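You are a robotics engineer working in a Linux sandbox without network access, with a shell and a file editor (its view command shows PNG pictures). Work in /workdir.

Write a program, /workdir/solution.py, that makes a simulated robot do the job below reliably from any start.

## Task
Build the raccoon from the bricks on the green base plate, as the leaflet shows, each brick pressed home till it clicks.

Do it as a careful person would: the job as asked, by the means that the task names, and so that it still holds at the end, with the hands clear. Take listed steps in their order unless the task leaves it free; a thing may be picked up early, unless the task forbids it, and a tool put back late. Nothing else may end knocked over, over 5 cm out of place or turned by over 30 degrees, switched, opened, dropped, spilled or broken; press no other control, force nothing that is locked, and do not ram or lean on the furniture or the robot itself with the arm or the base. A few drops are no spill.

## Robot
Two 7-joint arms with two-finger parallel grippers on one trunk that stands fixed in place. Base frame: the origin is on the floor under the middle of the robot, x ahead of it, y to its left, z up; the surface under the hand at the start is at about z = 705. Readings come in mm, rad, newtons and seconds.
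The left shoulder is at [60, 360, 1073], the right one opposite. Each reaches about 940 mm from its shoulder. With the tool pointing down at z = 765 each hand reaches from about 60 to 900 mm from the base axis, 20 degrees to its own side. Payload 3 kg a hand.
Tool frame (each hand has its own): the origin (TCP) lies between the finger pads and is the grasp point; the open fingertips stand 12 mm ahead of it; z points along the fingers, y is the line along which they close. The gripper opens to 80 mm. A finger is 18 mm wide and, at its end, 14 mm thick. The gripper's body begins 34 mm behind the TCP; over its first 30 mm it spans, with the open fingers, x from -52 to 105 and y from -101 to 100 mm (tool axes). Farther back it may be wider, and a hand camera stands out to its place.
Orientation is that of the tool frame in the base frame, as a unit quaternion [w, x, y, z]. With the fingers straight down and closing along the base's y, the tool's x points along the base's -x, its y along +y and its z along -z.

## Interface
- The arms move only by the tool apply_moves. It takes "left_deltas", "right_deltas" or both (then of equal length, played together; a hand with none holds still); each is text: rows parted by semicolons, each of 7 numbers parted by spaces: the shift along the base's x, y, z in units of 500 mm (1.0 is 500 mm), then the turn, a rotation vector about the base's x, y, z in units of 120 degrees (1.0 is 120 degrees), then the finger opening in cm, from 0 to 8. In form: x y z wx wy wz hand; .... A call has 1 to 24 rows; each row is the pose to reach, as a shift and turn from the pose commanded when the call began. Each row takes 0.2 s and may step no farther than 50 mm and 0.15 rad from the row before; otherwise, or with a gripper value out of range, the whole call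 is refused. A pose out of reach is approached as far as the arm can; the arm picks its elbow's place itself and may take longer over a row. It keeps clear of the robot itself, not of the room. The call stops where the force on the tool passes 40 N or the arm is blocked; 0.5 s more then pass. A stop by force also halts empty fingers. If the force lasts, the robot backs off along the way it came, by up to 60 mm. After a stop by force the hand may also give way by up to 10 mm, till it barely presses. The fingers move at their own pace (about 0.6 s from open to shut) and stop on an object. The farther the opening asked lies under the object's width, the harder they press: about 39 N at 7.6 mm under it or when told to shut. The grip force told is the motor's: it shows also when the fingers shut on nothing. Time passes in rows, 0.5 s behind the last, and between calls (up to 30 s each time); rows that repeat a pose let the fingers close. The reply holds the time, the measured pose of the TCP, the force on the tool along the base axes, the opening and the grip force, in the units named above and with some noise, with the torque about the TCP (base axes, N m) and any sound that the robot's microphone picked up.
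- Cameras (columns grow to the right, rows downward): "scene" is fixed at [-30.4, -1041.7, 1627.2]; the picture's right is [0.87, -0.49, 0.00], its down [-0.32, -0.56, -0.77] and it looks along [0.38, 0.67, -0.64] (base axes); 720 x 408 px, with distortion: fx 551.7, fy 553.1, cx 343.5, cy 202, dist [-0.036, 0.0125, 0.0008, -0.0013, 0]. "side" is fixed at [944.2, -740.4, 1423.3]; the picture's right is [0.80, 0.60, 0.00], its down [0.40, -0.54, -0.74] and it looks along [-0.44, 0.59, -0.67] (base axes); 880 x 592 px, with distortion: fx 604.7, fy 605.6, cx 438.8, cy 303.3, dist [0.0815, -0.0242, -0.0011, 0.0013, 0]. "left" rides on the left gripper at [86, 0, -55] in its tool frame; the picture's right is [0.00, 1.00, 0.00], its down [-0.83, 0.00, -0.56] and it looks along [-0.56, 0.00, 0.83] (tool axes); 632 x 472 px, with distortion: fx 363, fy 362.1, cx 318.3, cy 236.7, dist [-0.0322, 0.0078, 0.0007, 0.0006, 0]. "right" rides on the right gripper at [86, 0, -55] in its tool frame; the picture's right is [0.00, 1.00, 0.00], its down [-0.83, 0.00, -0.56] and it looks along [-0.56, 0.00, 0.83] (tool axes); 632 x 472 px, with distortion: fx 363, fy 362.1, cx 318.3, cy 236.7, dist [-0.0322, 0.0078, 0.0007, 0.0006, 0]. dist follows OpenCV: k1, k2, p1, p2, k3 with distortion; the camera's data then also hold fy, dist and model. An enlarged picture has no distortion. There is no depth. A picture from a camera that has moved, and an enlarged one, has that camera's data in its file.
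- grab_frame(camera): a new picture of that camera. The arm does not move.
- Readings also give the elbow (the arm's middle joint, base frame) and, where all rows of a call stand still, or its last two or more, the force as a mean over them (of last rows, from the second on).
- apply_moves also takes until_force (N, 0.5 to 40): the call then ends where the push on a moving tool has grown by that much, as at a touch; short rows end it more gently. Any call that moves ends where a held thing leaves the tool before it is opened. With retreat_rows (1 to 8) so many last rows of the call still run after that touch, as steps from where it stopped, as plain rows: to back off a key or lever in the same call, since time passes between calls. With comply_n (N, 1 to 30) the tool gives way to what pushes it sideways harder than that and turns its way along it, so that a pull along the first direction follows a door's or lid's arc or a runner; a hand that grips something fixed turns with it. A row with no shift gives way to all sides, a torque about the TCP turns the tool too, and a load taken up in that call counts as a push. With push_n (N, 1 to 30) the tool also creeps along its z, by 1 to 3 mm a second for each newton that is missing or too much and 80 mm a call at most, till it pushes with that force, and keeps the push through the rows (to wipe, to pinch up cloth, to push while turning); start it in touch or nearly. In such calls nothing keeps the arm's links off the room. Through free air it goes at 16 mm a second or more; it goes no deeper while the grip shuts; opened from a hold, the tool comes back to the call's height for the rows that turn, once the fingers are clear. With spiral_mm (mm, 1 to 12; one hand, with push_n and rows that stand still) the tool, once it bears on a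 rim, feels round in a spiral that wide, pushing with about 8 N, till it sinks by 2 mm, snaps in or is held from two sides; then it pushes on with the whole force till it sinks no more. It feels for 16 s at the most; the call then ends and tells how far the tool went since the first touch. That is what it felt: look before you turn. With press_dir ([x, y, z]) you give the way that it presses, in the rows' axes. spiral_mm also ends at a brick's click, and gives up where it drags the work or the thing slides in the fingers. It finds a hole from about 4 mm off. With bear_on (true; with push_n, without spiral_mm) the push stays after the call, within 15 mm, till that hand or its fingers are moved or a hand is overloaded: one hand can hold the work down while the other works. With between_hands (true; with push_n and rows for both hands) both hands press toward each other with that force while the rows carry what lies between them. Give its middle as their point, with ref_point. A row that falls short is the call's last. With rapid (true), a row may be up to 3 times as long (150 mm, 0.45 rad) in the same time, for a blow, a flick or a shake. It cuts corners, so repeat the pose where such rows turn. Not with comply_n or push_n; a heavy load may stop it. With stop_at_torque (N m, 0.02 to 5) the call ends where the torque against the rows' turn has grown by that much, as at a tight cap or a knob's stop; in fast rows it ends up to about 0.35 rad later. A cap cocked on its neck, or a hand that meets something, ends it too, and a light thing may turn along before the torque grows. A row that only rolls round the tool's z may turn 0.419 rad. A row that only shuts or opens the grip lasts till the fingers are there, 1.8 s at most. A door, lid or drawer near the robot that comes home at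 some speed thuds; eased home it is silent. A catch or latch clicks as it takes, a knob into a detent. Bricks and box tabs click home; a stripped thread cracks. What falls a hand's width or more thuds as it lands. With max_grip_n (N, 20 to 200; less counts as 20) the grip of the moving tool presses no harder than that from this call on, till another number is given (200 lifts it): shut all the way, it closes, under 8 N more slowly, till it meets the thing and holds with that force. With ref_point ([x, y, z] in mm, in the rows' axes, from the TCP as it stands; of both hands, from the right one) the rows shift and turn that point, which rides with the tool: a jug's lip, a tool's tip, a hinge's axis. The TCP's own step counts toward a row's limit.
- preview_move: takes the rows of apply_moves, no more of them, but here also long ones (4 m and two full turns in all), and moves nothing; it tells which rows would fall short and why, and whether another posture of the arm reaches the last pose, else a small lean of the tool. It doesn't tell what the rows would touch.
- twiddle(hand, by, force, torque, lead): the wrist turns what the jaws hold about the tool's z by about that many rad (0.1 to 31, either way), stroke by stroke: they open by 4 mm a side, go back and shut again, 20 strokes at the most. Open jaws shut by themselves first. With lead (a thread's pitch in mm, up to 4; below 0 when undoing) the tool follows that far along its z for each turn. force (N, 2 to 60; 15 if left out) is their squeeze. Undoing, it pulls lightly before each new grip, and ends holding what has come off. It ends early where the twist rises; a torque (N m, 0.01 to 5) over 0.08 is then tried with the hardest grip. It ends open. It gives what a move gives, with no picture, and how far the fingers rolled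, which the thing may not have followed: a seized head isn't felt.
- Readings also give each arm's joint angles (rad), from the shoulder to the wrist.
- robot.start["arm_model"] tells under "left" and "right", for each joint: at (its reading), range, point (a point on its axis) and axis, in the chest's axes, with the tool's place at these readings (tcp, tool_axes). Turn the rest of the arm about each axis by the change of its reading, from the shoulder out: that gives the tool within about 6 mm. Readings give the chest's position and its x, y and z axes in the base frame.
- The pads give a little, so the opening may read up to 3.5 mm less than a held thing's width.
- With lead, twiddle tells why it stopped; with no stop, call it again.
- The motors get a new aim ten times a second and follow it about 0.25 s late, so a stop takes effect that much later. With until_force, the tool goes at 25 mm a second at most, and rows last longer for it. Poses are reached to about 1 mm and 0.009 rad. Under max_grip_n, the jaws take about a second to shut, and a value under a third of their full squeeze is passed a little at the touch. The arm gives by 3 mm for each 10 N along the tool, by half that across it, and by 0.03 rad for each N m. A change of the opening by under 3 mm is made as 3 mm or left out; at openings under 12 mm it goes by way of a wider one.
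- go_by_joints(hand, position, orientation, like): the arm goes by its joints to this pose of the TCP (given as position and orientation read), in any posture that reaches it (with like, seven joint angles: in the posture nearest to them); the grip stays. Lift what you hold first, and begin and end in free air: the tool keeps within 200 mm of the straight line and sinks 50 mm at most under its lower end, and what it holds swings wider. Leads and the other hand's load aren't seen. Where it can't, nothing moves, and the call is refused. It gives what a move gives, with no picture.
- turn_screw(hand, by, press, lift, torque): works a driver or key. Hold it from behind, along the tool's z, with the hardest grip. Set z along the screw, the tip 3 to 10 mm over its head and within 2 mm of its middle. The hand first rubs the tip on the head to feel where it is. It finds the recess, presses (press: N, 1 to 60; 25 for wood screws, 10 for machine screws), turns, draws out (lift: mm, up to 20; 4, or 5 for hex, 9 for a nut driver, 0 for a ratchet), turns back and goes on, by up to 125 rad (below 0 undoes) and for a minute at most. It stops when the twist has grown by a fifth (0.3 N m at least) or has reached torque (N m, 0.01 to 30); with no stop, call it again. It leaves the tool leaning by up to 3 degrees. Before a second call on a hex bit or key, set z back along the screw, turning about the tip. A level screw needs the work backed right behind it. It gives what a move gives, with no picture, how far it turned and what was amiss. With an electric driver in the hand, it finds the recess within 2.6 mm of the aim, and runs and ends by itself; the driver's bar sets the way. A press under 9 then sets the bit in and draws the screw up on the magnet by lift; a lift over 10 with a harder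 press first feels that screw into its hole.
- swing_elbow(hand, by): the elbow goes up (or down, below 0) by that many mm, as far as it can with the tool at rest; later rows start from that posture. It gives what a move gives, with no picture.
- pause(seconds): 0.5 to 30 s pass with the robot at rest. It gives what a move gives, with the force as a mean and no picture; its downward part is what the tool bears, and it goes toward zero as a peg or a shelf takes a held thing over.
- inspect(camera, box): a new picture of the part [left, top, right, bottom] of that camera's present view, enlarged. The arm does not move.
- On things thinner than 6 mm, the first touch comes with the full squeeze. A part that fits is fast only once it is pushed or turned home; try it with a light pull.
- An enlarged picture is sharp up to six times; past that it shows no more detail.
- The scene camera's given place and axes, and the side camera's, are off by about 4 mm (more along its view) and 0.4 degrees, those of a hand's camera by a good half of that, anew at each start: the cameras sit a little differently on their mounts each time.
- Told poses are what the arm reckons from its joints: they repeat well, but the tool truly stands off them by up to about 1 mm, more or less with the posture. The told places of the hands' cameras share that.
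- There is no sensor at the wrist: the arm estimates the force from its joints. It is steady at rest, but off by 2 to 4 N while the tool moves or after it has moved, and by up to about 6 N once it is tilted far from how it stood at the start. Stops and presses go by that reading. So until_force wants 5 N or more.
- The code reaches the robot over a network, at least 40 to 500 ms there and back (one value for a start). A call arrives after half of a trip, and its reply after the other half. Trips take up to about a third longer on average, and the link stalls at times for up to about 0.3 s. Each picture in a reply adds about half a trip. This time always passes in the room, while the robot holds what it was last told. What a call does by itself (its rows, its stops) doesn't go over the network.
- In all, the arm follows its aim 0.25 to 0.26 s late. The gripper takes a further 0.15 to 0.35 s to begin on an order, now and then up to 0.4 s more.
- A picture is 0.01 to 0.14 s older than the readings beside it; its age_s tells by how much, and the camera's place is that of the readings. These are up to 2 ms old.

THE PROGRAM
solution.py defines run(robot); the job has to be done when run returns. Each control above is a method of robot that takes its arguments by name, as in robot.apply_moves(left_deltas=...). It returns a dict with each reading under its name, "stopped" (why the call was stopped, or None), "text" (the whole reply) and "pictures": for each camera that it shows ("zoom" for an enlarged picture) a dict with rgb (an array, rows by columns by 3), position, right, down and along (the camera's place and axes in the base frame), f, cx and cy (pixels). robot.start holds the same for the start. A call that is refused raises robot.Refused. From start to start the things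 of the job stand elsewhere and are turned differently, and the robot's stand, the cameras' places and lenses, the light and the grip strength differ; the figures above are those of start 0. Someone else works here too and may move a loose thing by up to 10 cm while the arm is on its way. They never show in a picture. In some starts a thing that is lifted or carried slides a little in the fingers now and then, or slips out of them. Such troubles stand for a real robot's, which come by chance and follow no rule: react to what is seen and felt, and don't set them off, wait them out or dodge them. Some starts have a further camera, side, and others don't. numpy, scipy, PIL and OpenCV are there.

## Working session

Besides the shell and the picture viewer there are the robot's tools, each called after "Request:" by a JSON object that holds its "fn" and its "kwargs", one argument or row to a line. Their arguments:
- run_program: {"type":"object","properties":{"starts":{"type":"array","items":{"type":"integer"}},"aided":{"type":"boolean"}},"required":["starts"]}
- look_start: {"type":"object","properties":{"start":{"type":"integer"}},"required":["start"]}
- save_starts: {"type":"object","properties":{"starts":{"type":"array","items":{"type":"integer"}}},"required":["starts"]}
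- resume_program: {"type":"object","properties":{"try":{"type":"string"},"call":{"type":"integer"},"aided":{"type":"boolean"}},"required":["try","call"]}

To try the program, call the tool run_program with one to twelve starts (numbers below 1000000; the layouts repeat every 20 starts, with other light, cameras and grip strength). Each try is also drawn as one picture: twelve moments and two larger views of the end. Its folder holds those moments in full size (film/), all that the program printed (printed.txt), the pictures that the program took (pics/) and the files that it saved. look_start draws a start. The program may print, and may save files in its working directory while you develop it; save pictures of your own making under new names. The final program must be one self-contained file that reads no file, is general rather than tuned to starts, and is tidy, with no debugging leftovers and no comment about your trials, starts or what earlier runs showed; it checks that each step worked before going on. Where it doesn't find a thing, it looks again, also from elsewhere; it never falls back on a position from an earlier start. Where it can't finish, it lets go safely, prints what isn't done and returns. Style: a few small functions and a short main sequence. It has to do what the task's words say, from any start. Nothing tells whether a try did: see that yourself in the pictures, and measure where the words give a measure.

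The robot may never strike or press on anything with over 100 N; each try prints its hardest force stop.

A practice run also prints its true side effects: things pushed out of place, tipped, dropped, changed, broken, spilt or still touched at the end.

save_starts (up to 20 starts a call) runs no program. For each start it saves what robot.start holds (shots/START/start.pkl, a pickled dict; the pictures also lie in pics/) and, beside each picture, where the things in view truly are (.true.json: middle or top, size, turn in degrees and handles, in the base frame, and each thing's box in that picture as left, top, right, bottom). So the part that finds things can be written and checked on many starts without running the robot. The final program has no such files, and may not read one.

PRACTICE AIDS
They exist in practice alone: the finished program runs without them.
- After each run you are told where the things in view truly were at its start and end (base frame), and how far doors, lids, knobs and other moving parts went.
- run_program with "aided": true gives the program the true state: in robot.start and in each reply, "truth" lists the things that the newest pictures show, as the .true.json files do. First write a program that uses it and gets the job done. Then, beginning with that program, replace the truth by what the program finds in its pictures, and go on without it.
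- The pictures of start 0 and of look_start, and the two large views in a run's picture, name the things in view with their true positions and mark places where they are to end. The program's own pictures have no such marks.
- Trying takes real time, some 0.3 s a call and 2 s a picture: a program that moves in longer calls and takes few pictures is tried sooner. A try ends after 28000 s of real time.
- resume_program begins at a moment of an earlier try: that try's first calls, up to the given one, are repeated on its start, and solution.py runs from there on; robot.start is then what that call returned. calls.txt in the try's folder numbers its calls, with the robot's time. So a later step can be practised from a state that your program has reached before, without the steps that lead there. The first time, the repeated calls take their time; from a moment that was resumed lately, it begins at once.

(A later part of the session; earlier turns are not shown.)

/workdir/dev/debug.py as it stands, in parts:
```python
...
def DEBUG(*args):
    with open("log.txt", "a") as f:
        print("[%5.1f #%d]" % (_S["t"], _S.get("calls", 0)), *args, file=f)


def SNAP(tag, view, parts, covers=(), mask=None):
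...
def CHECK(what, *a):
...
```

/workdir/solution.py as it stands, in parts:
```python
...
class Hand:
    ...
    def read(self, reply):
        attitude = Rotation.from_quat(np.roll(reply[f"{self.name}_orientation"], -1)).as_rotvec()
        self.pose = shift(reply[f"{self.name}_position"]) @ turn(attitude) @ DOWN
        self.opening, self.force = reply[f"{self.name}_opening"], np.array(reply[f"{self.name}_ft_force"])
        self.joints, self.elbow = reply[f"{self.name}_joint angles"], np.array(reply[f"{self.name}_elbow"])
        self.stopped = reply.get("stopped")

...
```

```bash
cd /workdir && sed -n 780,1230p solution.py
```

```text
def zoom_on(hand, view, mask, point):
    """An enlarged picture that shows a point and the marked part of a view."""
    patch = view.on_level(np.argwhere(mask)[:, ::-1], point[2])
    radius = min(norm(patch - point, axis=1).max() + 22, 90)
    return hand.look(point + radius * np.array([X, Y, -X, -Y]))


def survey(hand, site, spot):
    """Looks down on a part of the table and notes the upright bricks there. Gives the picture."""
    overlook(hand, site, spot)
    wide, level = hand.look(), site.table() + 18
    scale = wide.scale(np.array([*spot, level]))
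    hidden = outline_mask(wide, site.parts() + hand.covers(), 7 * scale)
    site.loose = [brick for brick in site.loose if not wide.shows(brick.pose[:3, 3], 40)
                  or hidden[tuple(np.int32(wide.project(brick.pose[:3, 3]))[::-1])]]
    labels, depth = patches(wide, site.parts() + hand.covers(), 7 * scale)
    while depth.max() > 7 * scale:
        row, column = np.unravel_index(depth.argmax(), depth.shape)
        point = wide.on_level([column, row], level)
        brick = recognise(zoom_on(hand, wide, labels == labels[row, column], point), point - 14 * Z, hand.covers())
        cv2.circle(depth, (int(column), int(row)), int(20 * scale), 0, -1)
        if brick and site.stands_free(brick) and all(norm(brick.pose[:3, 3] - doubt) > 6 for doubt in site.doubts):
            depth[outline_mask(wide, [(SHAPES[brick.kind], brick.pose)], 7 * scale)] = 0
            site.loose = [other for other in site.loose if norm((other.pose - brick.pose)[:3, 3]) > 25] + [brick]
    return wide


def take_stock(hands, site):
    """Surveys the table part by part until all bricks are found."""
    for spot in STATIONS + site.pose[:2, 3]:
        if any(map(site.lacks, SHAPES)):
            survey(hand_for(hands, site, spot), site, spot)
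    site.spots = [brick.pose[:3, 3] for brick in site.loose if brick.pose[2, 3] > site.table() + 3]


def suspects(hand, site, wide, spot):
    """Enlarged pictures, each with a point, of colourless patches near a spot and of the top of the model."""
    level = site.table() + 18
    scale = wide.scale(np.array([*spot, level]))
    labels, depth = patches(wide, site.everything()[1:] + hand.covers(), 4.5 * scale)
    marks = [(labels == label, wide.on_level(np.argwhere(labels == label).mean(0)[::-1], level))
             for label in np.unique(labels[depth > 4 * scale])]
    marks.sort(key=lambda mark: norm(mark[1][:2] - spot))
    found = [(zoom_on(hand, wide, mask, point), point) for mask, point in marks if norm(point[:2] - spot) < 230]
    if norm(site.pose[:2, 3] - spot) < 150 and len(site.built) > 1:
        view = hand.look(corners(site.parts()[1:], 45))
        studs = np.vstack([apply(place, shape.studs) for shape, place in site.built])
        for x in row_of(4) * 2:
            height = studs[norm(studs[:, :2] - [x, 0], axis=1) < PITCH, 2].max() + STUD_HEIGHT + 12
            found.append((view, apply(site.pose, [x, 0, height])))
    return found


def examine(hand, site, kind, view, point):
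    """Finds from two sides how a stray brick of this kind lies near a point. Gives None if there is none."""
    shape, covers = SHAPES[kind], site.everything()[1:]
    fits = [fit for fit in tumbled_fits(view, shape, point, covers) if site.has_room_for(shape, fit.pose)]
    for yaw in (0.4, -1.2, 1.9) if fits and fits[0].quality > CLOSE_FIT and fits[0].score > 40 else ():
        pose = fits[0].pose
        if overlook(hand, site, pose[:2, 3], 1.2 * (site.safe_height() - site.table() + 60), yaw):
            second, ray = hand.look(corners([(shape, pose)], 25)), unit(pose[:3, 3] - view.eye)
            guesses = [(alone(shape), shift(ray * depth) @ pose) for depth in range(-9, 10, 3)]
            fit = locate(second, guesses, 3, [2, 2, 2, 0.04, 0.04, 0.04], covers)
            if fit.quality > CLOSE_FIT and fit.score > 30:
                return Brick(kind, fit.pose, None)


def search(hands, site, kind):
    """Looks for a lacking brick, first where it was last. Notes it if it stands free, and gives it if it does not."""
    first = site.pose[:2, 3] if site.last_seen is None else site.last_seen
    for spot in [first, *sorted(STATIONS + site.pose[:2, 3], key=lambda spot: norm(spot - first))]:
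        if not site.lacks(kind):
            return None
        hand = hand_for(hands, site, spot)
        wide = survey(hand, site, spot)
        for view, point in suspects(hand, site, wide, spot) if site.lacks(kind) else ():
            stray = examine(hand, site, kind, view, point)
            if stray:
                return stray


# ---------------------------------------------------------------- choosing how to take a brick

GRIP_HEIGHT, GRIP_OPENING = 20.5, 42.0
Plan = namedtuple("Plan", "cost hand brick grip opening goal")  # grip: the hand's pose on the brick


def strain(hand, pose):
    """How awkward a pose is for an arm."""
    reach = norm(hand.outward(pose))
    return ((hand.wrist(pose) / 2) ** 4 + ((reach - 450) / 250) ** 4
            + 10 * (reach < 235) + 5 * (hand.side * pose[1, 3] < -300))


def building_plans(hands, site, step):
    """Every way to take a brick for a step and set it in its place."""
    seat, twins = site.pose @ step.pose, {"slope": 1, "2x2": 4}.get(step.kind, 2)
    goals = [seat @ turn(Z * 2 * np.pi * twin / twins) for twin in range(twins)]
    sides, middle = range(1 + (step.kind == "2x2")), 3 * (step.kind == "slope")
    built, openings = site.obstacles(seat), (GRIP_OPENING, GRIP_OPENING - 5)
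    for brick in site.suitable(step):
        around = site.obstacles(brick.pose, brick)
        for goal, side, flip, along, opening in product(goals, sides, (0, np.pi), (0, -3, 3, -6, 6), openings):
            grip = turn(Z * side * np.pi / 2) @ shift([middle + along, 0, GRIP_HEIGHT]) @ turn(Z * flip)
            room = min(clearance(brick.pose @ grip, opening, around), clearance(goal @ grip, 32, built))
            cost = max(0, 3 - room) * 2 + abs(along) / 2 + (GRIP_OPENING - opening) / 2
            for hand in hands if room > 0.5 else ():
                effort = strain(hand, brick.pose @ grip) + strain(hand, goal @ grip)
                yield Plan(cost + effort, hand, brick, grip, opening, goal)


def rolling(up):
    """How far to turn a brick about the fingers' line of closing so that it comes to rest upright, or nearer to that.

    up is where its studs point, in the axes of an upright hand.
    """
    tilt = (np.arctan2(-up[0], up[2]) + 0.5) % (2 * np.pi) - 0.5 if abs(up[1]) < 0.7 else np.pi
    return min(max(tilt - 0.5, min(tilt, 0.7)), 1.55)


def loose_grips(site, brick):
    """Ways to take a brick from above however it lies, as (cost, grip, opening, the hand's lean to lay it down)."""
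    shape, around, slope = SHAPES[brick.kind], site.obstacles(brick.pose, brick), brick.kind == "slope"
    for axis, sign in product(range(int(slope and abs(brick.pose[2, 1]) < 0.7), 3), (1, -1)):
        across = sign * brick.pose[:3, axis]
        frame = shift(apply(brick.pose, Z * HEIGHT / 2 + X * 6 * slope))
        frame[:3, :3] = np.column_stack([unit(np.cross(across, Z)), across, unit(Z - across[2] * across)])
        points, up = apply(inv(frame) @ brick.pose, shape.hull), brick.pose[:3, 2] @ frame[:3, :3]
        (back, right, bottom), (front, left, top), roll = points.min(0), points.max(0), rolling(up)
        if abs(across[2]) > 0.4 or left - right > 66:
            continue
        amiss = np.arccos(np.clip(apply(turn(Y * roll), up)[2], -1, 1))
        for along, depth, lean, spare in product(np.linspace(-1, 1, 5), (8, 3, -0.5, -4), (0, -0.3, 0.45), (10, 5)):
            pose = frame @ shift([along * (min(front, -back) - 8), (left + right) / 2, top - depth]) @ turn(Y * lean)
            room = clearance(pose, left - right + spare, around)
            if top - depth > bottom + 17 + 5 * abs(lean) and room > -3 and -0.35 < lean + roll < 1.45:
                cost = abs(along) + (8 - depth + 10 - spare) / 3 + 3 * abs(lean) + 2 * (axis == 2) + 8 * abs(across[2])
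                yield (cost + 4 * max(0, 3 - room) + 6 * amiss + 2 * abs(lean + roll),
                       inv(brick.pose) @ pose, left - right + spare, lean + roll)


def resting_places(site, shape, grip, opening, lean):
    """Poses from which a hand that leans so may let a brick go in a tray, each with a cost."""
    plan_view = cKDTree(site.obstacles(site.pose, radius=np.inf)[:, :2])
    spots = [(a + b) / 2 for a, b in combinations_with_replacement(site.spots, 2) if norm(a - b) < 200]
    for spot in sorted(spots, key=lambda spot: -plan_view.query(spot[:2])[0])[:24]:
        around = site.obstacles(shift(spot), radius=290)
        off_middle = norm(spot - np.mean([other for other in site.spots if norm(other - spot) < 250], 0))
        toward_plate = np.sign(site.pose[1, 3] - spot[1])  # only on that side is it known what a low wrist would meet
        for quarter in range(4) if lean < 0.5 else [toward_plate]:
            attitude = turn(Z * quarter * np.pi / 2) @ turn(Y * lean)
            points = apply(attitude @ inv(grip), shape.edges.points)
            pose = shift(spot - [*points[:, :2].mean(0), points[:, 2].min() + 4]) @ attitude
            room = plan_view.query(points[:, :2] + pose[:2, 3])[0].min()
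            lowest = max(0, site.table() + 20 - apply(pose, BULGES)[:, 2].min())
            for drop in lowest + np.array([0, 8, 16, 24] if lean > 0.5 else [0]):
                if room > 4 and clearance(shift(Z * drop) @ pose, opening, around) > 2:
                    yield max(0, 26 - room) / 3 + off_middle / 30 + drop / 6, shift(Z * drop) @ pose
                    break


def clearing_plans(hands, site, brick):
    """Ways to lift a brick out of a bad place and lay it down in a better one, turning it toward upright."""
    options = list(loose_grips(site, brick))
    for hand in hands:
        grips = [(cost + strain(hand, brick.pose @ grip), grip, *rest) for cost, grip, *rest in options]
        for cost, grip, opening, lean in sorted(grips, key=lambda option: option[0])[:24]:
            for more, pose in resting_places(site, SHAPES[brick.kind], grip, opening, lean):
                yield Plan(cost + more + strain(hand, pose), hand, brick, grip, opening, pose @ inv(grip))


def choose(hands, site, plans):
    """The cheapest plan that the arms can carry out, or None. Poses much like a refused one are not asked for again."""
    refused = []
    for plan in sorted(plans, key=lambda plan: plan.cost):
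        hand, ends = plan.hand, (plan.brick.pose @ plan.grip, plan.goal @ plan.grip)
        marks = [np.r_[100 * hand.side, end[:3, 3] / 20, end[:3, 0] * 5] for end in ends]
        if len(refused) > 20 or any(norm(mark - other) < 1.5 for mark, other in product(marks, refused)):
            continue
        way_in = way_up(hand, site, shift(Z * 30) @ ends[0])[1]
        if clearance(way_in, plan.opening, site.obstacles(way_in)) > 5:
            make_way(hands[hand is hands[0]], site, *ends)
            failed = [mark for mark, end in zip(marks, ends) if not reachable(hand, site, end)]
            if not failed:
                return plan
            refused += failed


# ---------------------------------------------------------------- handling bricks

def take(site, plan):
    """Looks at the plan's brick from close by and grips it."""
    hand, brick, shape = plan.hand, plan.brick, SHAPES[plan.brick.kind]
    stray = brick.shade is None
    arrive(hand, site, brick.pose @ plan.grip @ shift(Z * 34), grip=plan.opening)
    site.loose = [other for other in site.loose if other is not brick]
    view = hand.look(corners([(shape, brick.pose)], 14))
    tilt, covers = 0.03 if stray else 0.003, hand.covers() + site.parts()[1:]
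    fit = locate(view, [(alone(shape), brick.pose)], 7, [5, 5, 3, tilt, tilt, 0.1], covers)
    if fit.quality < (GOOD_FIT if stray else CLOSE_FIT):
        site.doubts.append(brick.pose[:3, 3])
        raise Setback("the brick is not where it was seen")
    goal = fit.pose @ plan.grip
    hand.move(goal @ shift(Z * 22))
    if not hand.move(goal, stride=3, until_force=9):
        tips = product((-6, 0, 6), np.outer((-1, 1), plan.opening / 2 + np.array([4, 8, 12])).ravel(), [-11.5])
        site.bumps.append(apply(hand.pose, list(tips)))
        raise Setback("the fingers met something beside the brick")
    hand.move(grip=0)
    if abs(hand.opening + 0.8 - np.ptp(shape.hull @ plan.grip[:3, 1])) > (6 if stray else 2.5):
        raise Setback("the fingers missed the brick")
    hand.load, hand.origin = [(shape, inv(hand.camera) @ inv(plan.grip))], goal
    site.bumps, site.doubts = [], []


def let_go(hand, opening, rise):
    hand.load = []
    hand.move(shift(-0.3 * np.clip(hand.force[2], 0, 7) * Z) @ hand.pose, pressing=True)
    hand.move(grip=opening, pressing=True)
    hand.move(shift(Z * rise) @ hand.aim, pressing=True)


def lay_down(hand, site, pose):
    """Lowers the held brick until it touches or the hand is at this pose, and lets go."""
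    arrive(hand, site, shift(Z * 30) @ pose)
    hand.move(pose, stride=3, until_force=7)
    let_go(hand, hand.opening + 8, 30)
    site.last_seen = hand.pose[:2, 3]


def move_aside(hands, site, bricks):
    """Moves one of these bricks to a roomy place and looks how it lies there. Tells whether there was a way to."""
    plan = choose(hands, site, [plan for brick in bricks for plan in clearing_plans(hands, site, brick)])
    if plan:
        take(site, plan)
        plan.hand.move(shift(Z * 30) @ plan.hand.aim)
        lay_down(plan.hand, site, plan.goal @ plan.grip)
        survey(plan.hand, site, site.last_seen)
    return bool(plan)


# ---------------------------------------------------------------- building

ENTERED, HOME = 3.8, 1.6  # heights over its seat under which a brick is sliding onto the studs, and is down
NUDGES = [(0, 0), (0, 0), (0.5, 0), (-0.5, 0), (0, 0.4), (0, -0.4), (0.9, 0), (-0.9, 0), (0, 0)]


def sight_load(hand, site):
    """Measures how the brick sits between the fingers. Tells whether it is seen there."""
    shape, pose, covers = hand.load[0][0], hand.pose @ hand.held(), hand.fingers() + site.parts()
    view = hand.look(corners([(shape, pose)], 9))
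    for tilts, slips in (([0], [0]), (np.arange(-0.5, 0.51, 0.07), (-6, -3, 0, 3, 6))):
        guesses = [(alone(shape), hand.pose @ shift(Z * slip) @ turn(Y * tilt) @ hand.held())
                   for tilt, slip in product(tilts, slips)]
        fit = locate(view, guesses, 8, [4, 2, 4, 0.005, 0.1, 0.005], covers, tries=6)
        if fit.quality > CLOSE_FIT:
            break
    held = inv(hand.pose) @ fit.pose
    if len(shape.studs) <= 4 and abs(held[0, 2]) < 0.03:  # on a short brick so small a tilt cannot be told from none
        held[:3, :3] = turn(-Y * held[0, 2])[:3, :3] @ held[:3, :3]
    if fit.quality > FAIR_FIT:
        hand.load = [(shape, inv(hand.camera) @ held)]
    return fit.quality > FAIR_FIT


def sight_model(hand, site, reach):
    """Measures where the plate stands. Gives the picture, or None if it is not near where it was."""
    view, fit = fit_plate(hand, site, [site.pose], reach)
    if fit:
        site.pose = fit.pose
        return view


def press(hand, force, done):
    """Pushes down in small steps until done() or the force is reached. Tells whether done()."""
    start, inward = hand.aim, -unit(hand.outward(hand.pose))
    for depth in np.arange(1, 16) * 1.3:
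        if done() or hand.stopped or hand.force[2] > force:
            break
        pose = shift(0.04 * hand.force[2] * inward - depth * Z) @ start  # under load the arm yields outward
        hand.move(pose, pose, pressing=True)
    return done()


def over_seat(hand, site, step, height, aside=0.0, nudge=(0, 0)):
    """The hand's pose that holds its brick over the step's place."""
    return site.pose @ shift([aside, 0, height]) @ step.pose @ inv(hand.held()) @ shift([*nudge, 0])


def approach(hand, site, step):
    """Brings the held brick to just above its studs, by eye, coming in beside its neighbour."""
    def sight(reach):
        if hand.stopped or not (sight_load(hand, site) and sight_model(hand, site, reach)):
            raise Setback("the brick or the plate is not where it should be, or something is in the way")

    arrive(hand, site, over_seat(hand, site, step, 60))
    sight(8)
    hand.move(*[over_seat(hand, site, step, height, 3) for height in (30, 11, 11)], stride=5, until_force=10)
    sight(4)
    hand.move(over_seat(hand, site, step, 6.5, 2), over_seat(hand, site, step, 6.5))


def set_down(hand, site, step):
    """Feels for the studs with the held brick, and presses it onto them."""
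    def gap():
        return (hand.pose @ hand.held() - site.pose @ step.pose)[2, 3]

    def done():
        return gap() < (HOME if hand.clicks() > clicks else -2)

    clicks = hand.clicks()
    for nudge in NUDGES:
        hand.move(*[over_seat(hand, site, step, 6.5, 0, nudge)] * 2, pressing=True)
        hand.move(*[over_seat(hand, site, step, -1, 0, nudge)] * 2, stride=1.5, pressing=True)
        if press(hand, 13, done) and hand.clicks() > clicks:
            return
        sight_load(hand, site)
        sight_model(hand, site, 4)
        if gap() < ENTERED:
            press(hand, 27, done)
            return
    raise Setback("the brick does not find its studs")


def height_over_seat(hand, site):
    """Looks at the newest brick of the model, if need be from afar. Gives how high it stands over its seat."""
    for again in (False, True):
        if again:
            find_plate(hand, site)
        view = sight_model(hand, site, 8)
        if view:
            *rest, (shape, seat) = site.parts()
            covers = rest + hand.covers()
            motion, quality, _ = align(view, [(shape, seat)], seat, [1, 1, 3, 0.005, 0.005, 0.02], covers, 2)
            off = to_six(inv(seat) @ motion @ seat)
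            if quality > FAIR_FIT and norm(off[:2]) < 2.5:
                return off[2]
    raise Setback("the brick is not on its studs")


def press_with_fingertips(hand, site):
    """Presses the newest brick of the model with shut fingers."""
    shape, pose = site.parts()[-1]
    top, clicks = apply(pose, shape.studs.mean(0) * [0.6, 1, 1]) + Z * (STUD_HEIGHT + 12), hand.clicks()
    touch = shift(top) @ turn(Z * heading(hand.aim))
    arrive(hand, site, shift(Z * 30) @ touch, grip=0)
    hand.move(shift(Z * 5) @ touch)
    press(hand, 31, lambda: hand.clicks() > clicks)
    hand.move(shift(Z * 66) @ touch)
    hand.move(grip=GRIP_OPENING)


def make_sure(hand, site, clicks):
    """Checks by ear and eye that the newest brick is home, and presses it again if it is not."""
    for presses in range(4):
        if height_over_seat(hand, site) < HOME and (hand.clicks() > clicks or presses >= 2):  # a click may be missed
            return
        press_with_fingertips(hand, site)
    raise Setback("the brick does not go home")


def build_in(site, plan, step):
    hand, clicks = plan.hand, plan.hand.clicks()
    take(site, plan)
    as_in_leaflet = inv(plan.goal) @ site.pose @ step.pose
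    hand.load = [(shape, place @ as_in_leaflet) for shape, place in hand.load]
    approach(hand, site, step)
    set_down(hand, site, step)
    let_go(hand, GRIP_OPENING, 70)
    site.built.append((SHAPES[step.kind], step.pose))
    try:
        make_sure(hand, site, clicks)
    except Setback:
        site.built.pop()
        raise
    site.todo.pop(0)


# ---------------------------------------------------------------- the job

def free_hand(hand, site):
    """Puts back the brick that a hand holds, or opens its fingers if they are shut."""
    if hand.load:
        lay_down(hand, site, shift(-Z * 2) @ hand.origin)
    elif hand.grip == 0:
        hand.move(grip=max(GRIP_OPENING, hand.opening + 8))


def recover(hands, site):
    """After a setback: notes where it happened, frees the hand and finds the plate anew."""
    hand = max(hands, key=lambda hand: hand.last_move)
    site.last_seen = hand.pose[:2, 3]
    free_hand(hand, site)
    find_plate(hand, site)


def work_on(hands, site, step):
    """Builds a step's brick in, or else sets right one thing that hinders the work."""
    stray = search(hands, site, step.kind)
    if not stray and not site.suitable(step):
        raise Hopeless(f"no {step.colour} {step.kind} brick was found")
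    if move_aside(hands, site, [stray] if stray else site.crowding()):
        return
    plan = None if stray else choose(hands, site, building_plans(hands, site, step))
    if plan:
        build_in(site, plan, step)
    elif stray or not move_aside(hands, site, site.suitable(step)):
        raise Setback("the brick cannot be reached")


def add_brick(hands, site, step):
    """Works on a step until it is done, recovering from setbacks."""
    shaken, left = False, len(site.todo)
    for _ in range(14):
        try:
            if shaken:
                recover(hands, site)
            shaken = False
            work_on(hands, site, step)
        except Setback as setback:
            print(f"Setback with the {step.colour} {step.kind} brick: {setback}.")
            shaken = True
        if len(site.todo) < left:
            return
    raise Hopeless(f"the {step.colour} {step.kind} brick could not be built in")


def get_ready(hands, site):
    make_way(hands[1], site)
    find_plate(hands[0], site)
    for hand in hands:
        if not any(calibrate(hand, site) for _ in range(3)):
            raise Hopeless("the hand's camera does not make out the plate")
        make_way(hand, site)
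    take_stock(hands, site)


def run(robot):
    sounds, site = [], Site()
    hands = [Hand(robot, name, sounds) for name in ("left", "right")]
    try:
        get_ready(hands, site)
        for step in RACCOON:
            add_brick(hands, site, step)
        print("The raccoon is built.")
    except (Setback, Hopeless) as reason:
        print(f"Not done: {reason}. Not built in:", ", ".join(f"{step.colour} {step.kind}" for step in site.todo))
    for hand, action in product(hands, (free_hand, make_way)):
        with suppress(Setback):
            action(hand, site)
```

```bash
cd /workdir && diff -r src dev/src_v6 && python3 - <<'E'
import ast,re,collections
src=open('solution.py').read()
t=ast.parse(src)
names=collections.Counter()
for n in ast.walk(t):
    if isinstance(n,ast.Name) and isinstance(n.ctx,ast.Load): names[n.id]+=1
    if isinstance(n,ast.Attribute) and isinstance(n.ctx,ast.Load): names[n.attr]+=1
for n in ast.walk(t):
    if isinstance(n,(ast.FunctionDef,ast.ClassDef)) and not names[n.name] and not n.name.startswith('__'): print('unused def',n.name)
    if isinstance(n,(ast.Import,ast.ImportFrom)):
        for a in n.names:
            if not names[a.asname or a.name]: print('unused import',a.name)
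    if isinstance(n,ast.Attribute) and isinstance(n.ctx,ast.Store) and not names[n.attr]: print('unused attr',n.attr)
    if isinstance(n,ast.FunctionDef):
        loads={m.id for m in ast.walk(n) if isinstance(m,ast.Name) and isinstance(m.ctx,ast.Load)}
        st={m.id for m in ast.walk(n) if isinstance(m,ast.Name) and isinstance(m.ctx,ast.Store)}|{a.arg for a in n.args.args}
        u=st-loads-{'_','self'}
        if u: print(n.name,'unused',u)
for n in t.body:
    if isinstance(n,ast.Assign):
        for m in ast.walk(n):
            if isinstance(m,ast.Name) and isinstance(m.ctx,ast.Store) and not names[m.id]: print('unused const',m.id)
print(re.findall(r'.*(?:DEBUG|SNAP|CHECK|truth|open\(|imwrite|pickle).*',src))
E
md5sum solution.py; cat dev/drops.py
```

```text
unused def run
[]
9f1c15bf65b2a6a01369ab70de9abd4f  solution.py
def provoke(hand, site, goal):
    rng = _S.setdefault("rng", np.random.default_rng(int(site.pose[0, 3] * 1000)))
    todo = _S.setdefault("drops", set(rng.choice(14, 4, replace=False).tolist()))
    k = len(site.built) - 1
    if k not in todo: return
    todo.discard(k)
    hand.move(*way_up(hand, site, hand.aim))
    poses = hand.path([hand.aim, way_up(hand, site, goal)[-1], goal], 45, 0.14)[:22]
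    i = int(rng.integers(0, len(poses)))
    rows = hand.rows(poses)[hand.name + "_deltas"].split(";")
    rows = [r if j < i else r.rsplit(" ", 1)[0] + " 4.0" for j, r in enumerate(rows)] 
    hand.read(hand.call("apply_moves", **{hand.name + "_deltas": ";".join(rows + rows[-1:] * 2)}))
    hand.aim = hand.pose
    DEBUG("NOTE PROVOKED", k, RACCOON[k].kind, "row", i, "of", len(poses), poses[i][:3, 3])
    where = poses[min(i + 2, len(poses) - 1)]
    load, hand.load = hand.load, []
    hand.move(where, grip=0)
    hand.load = load
```

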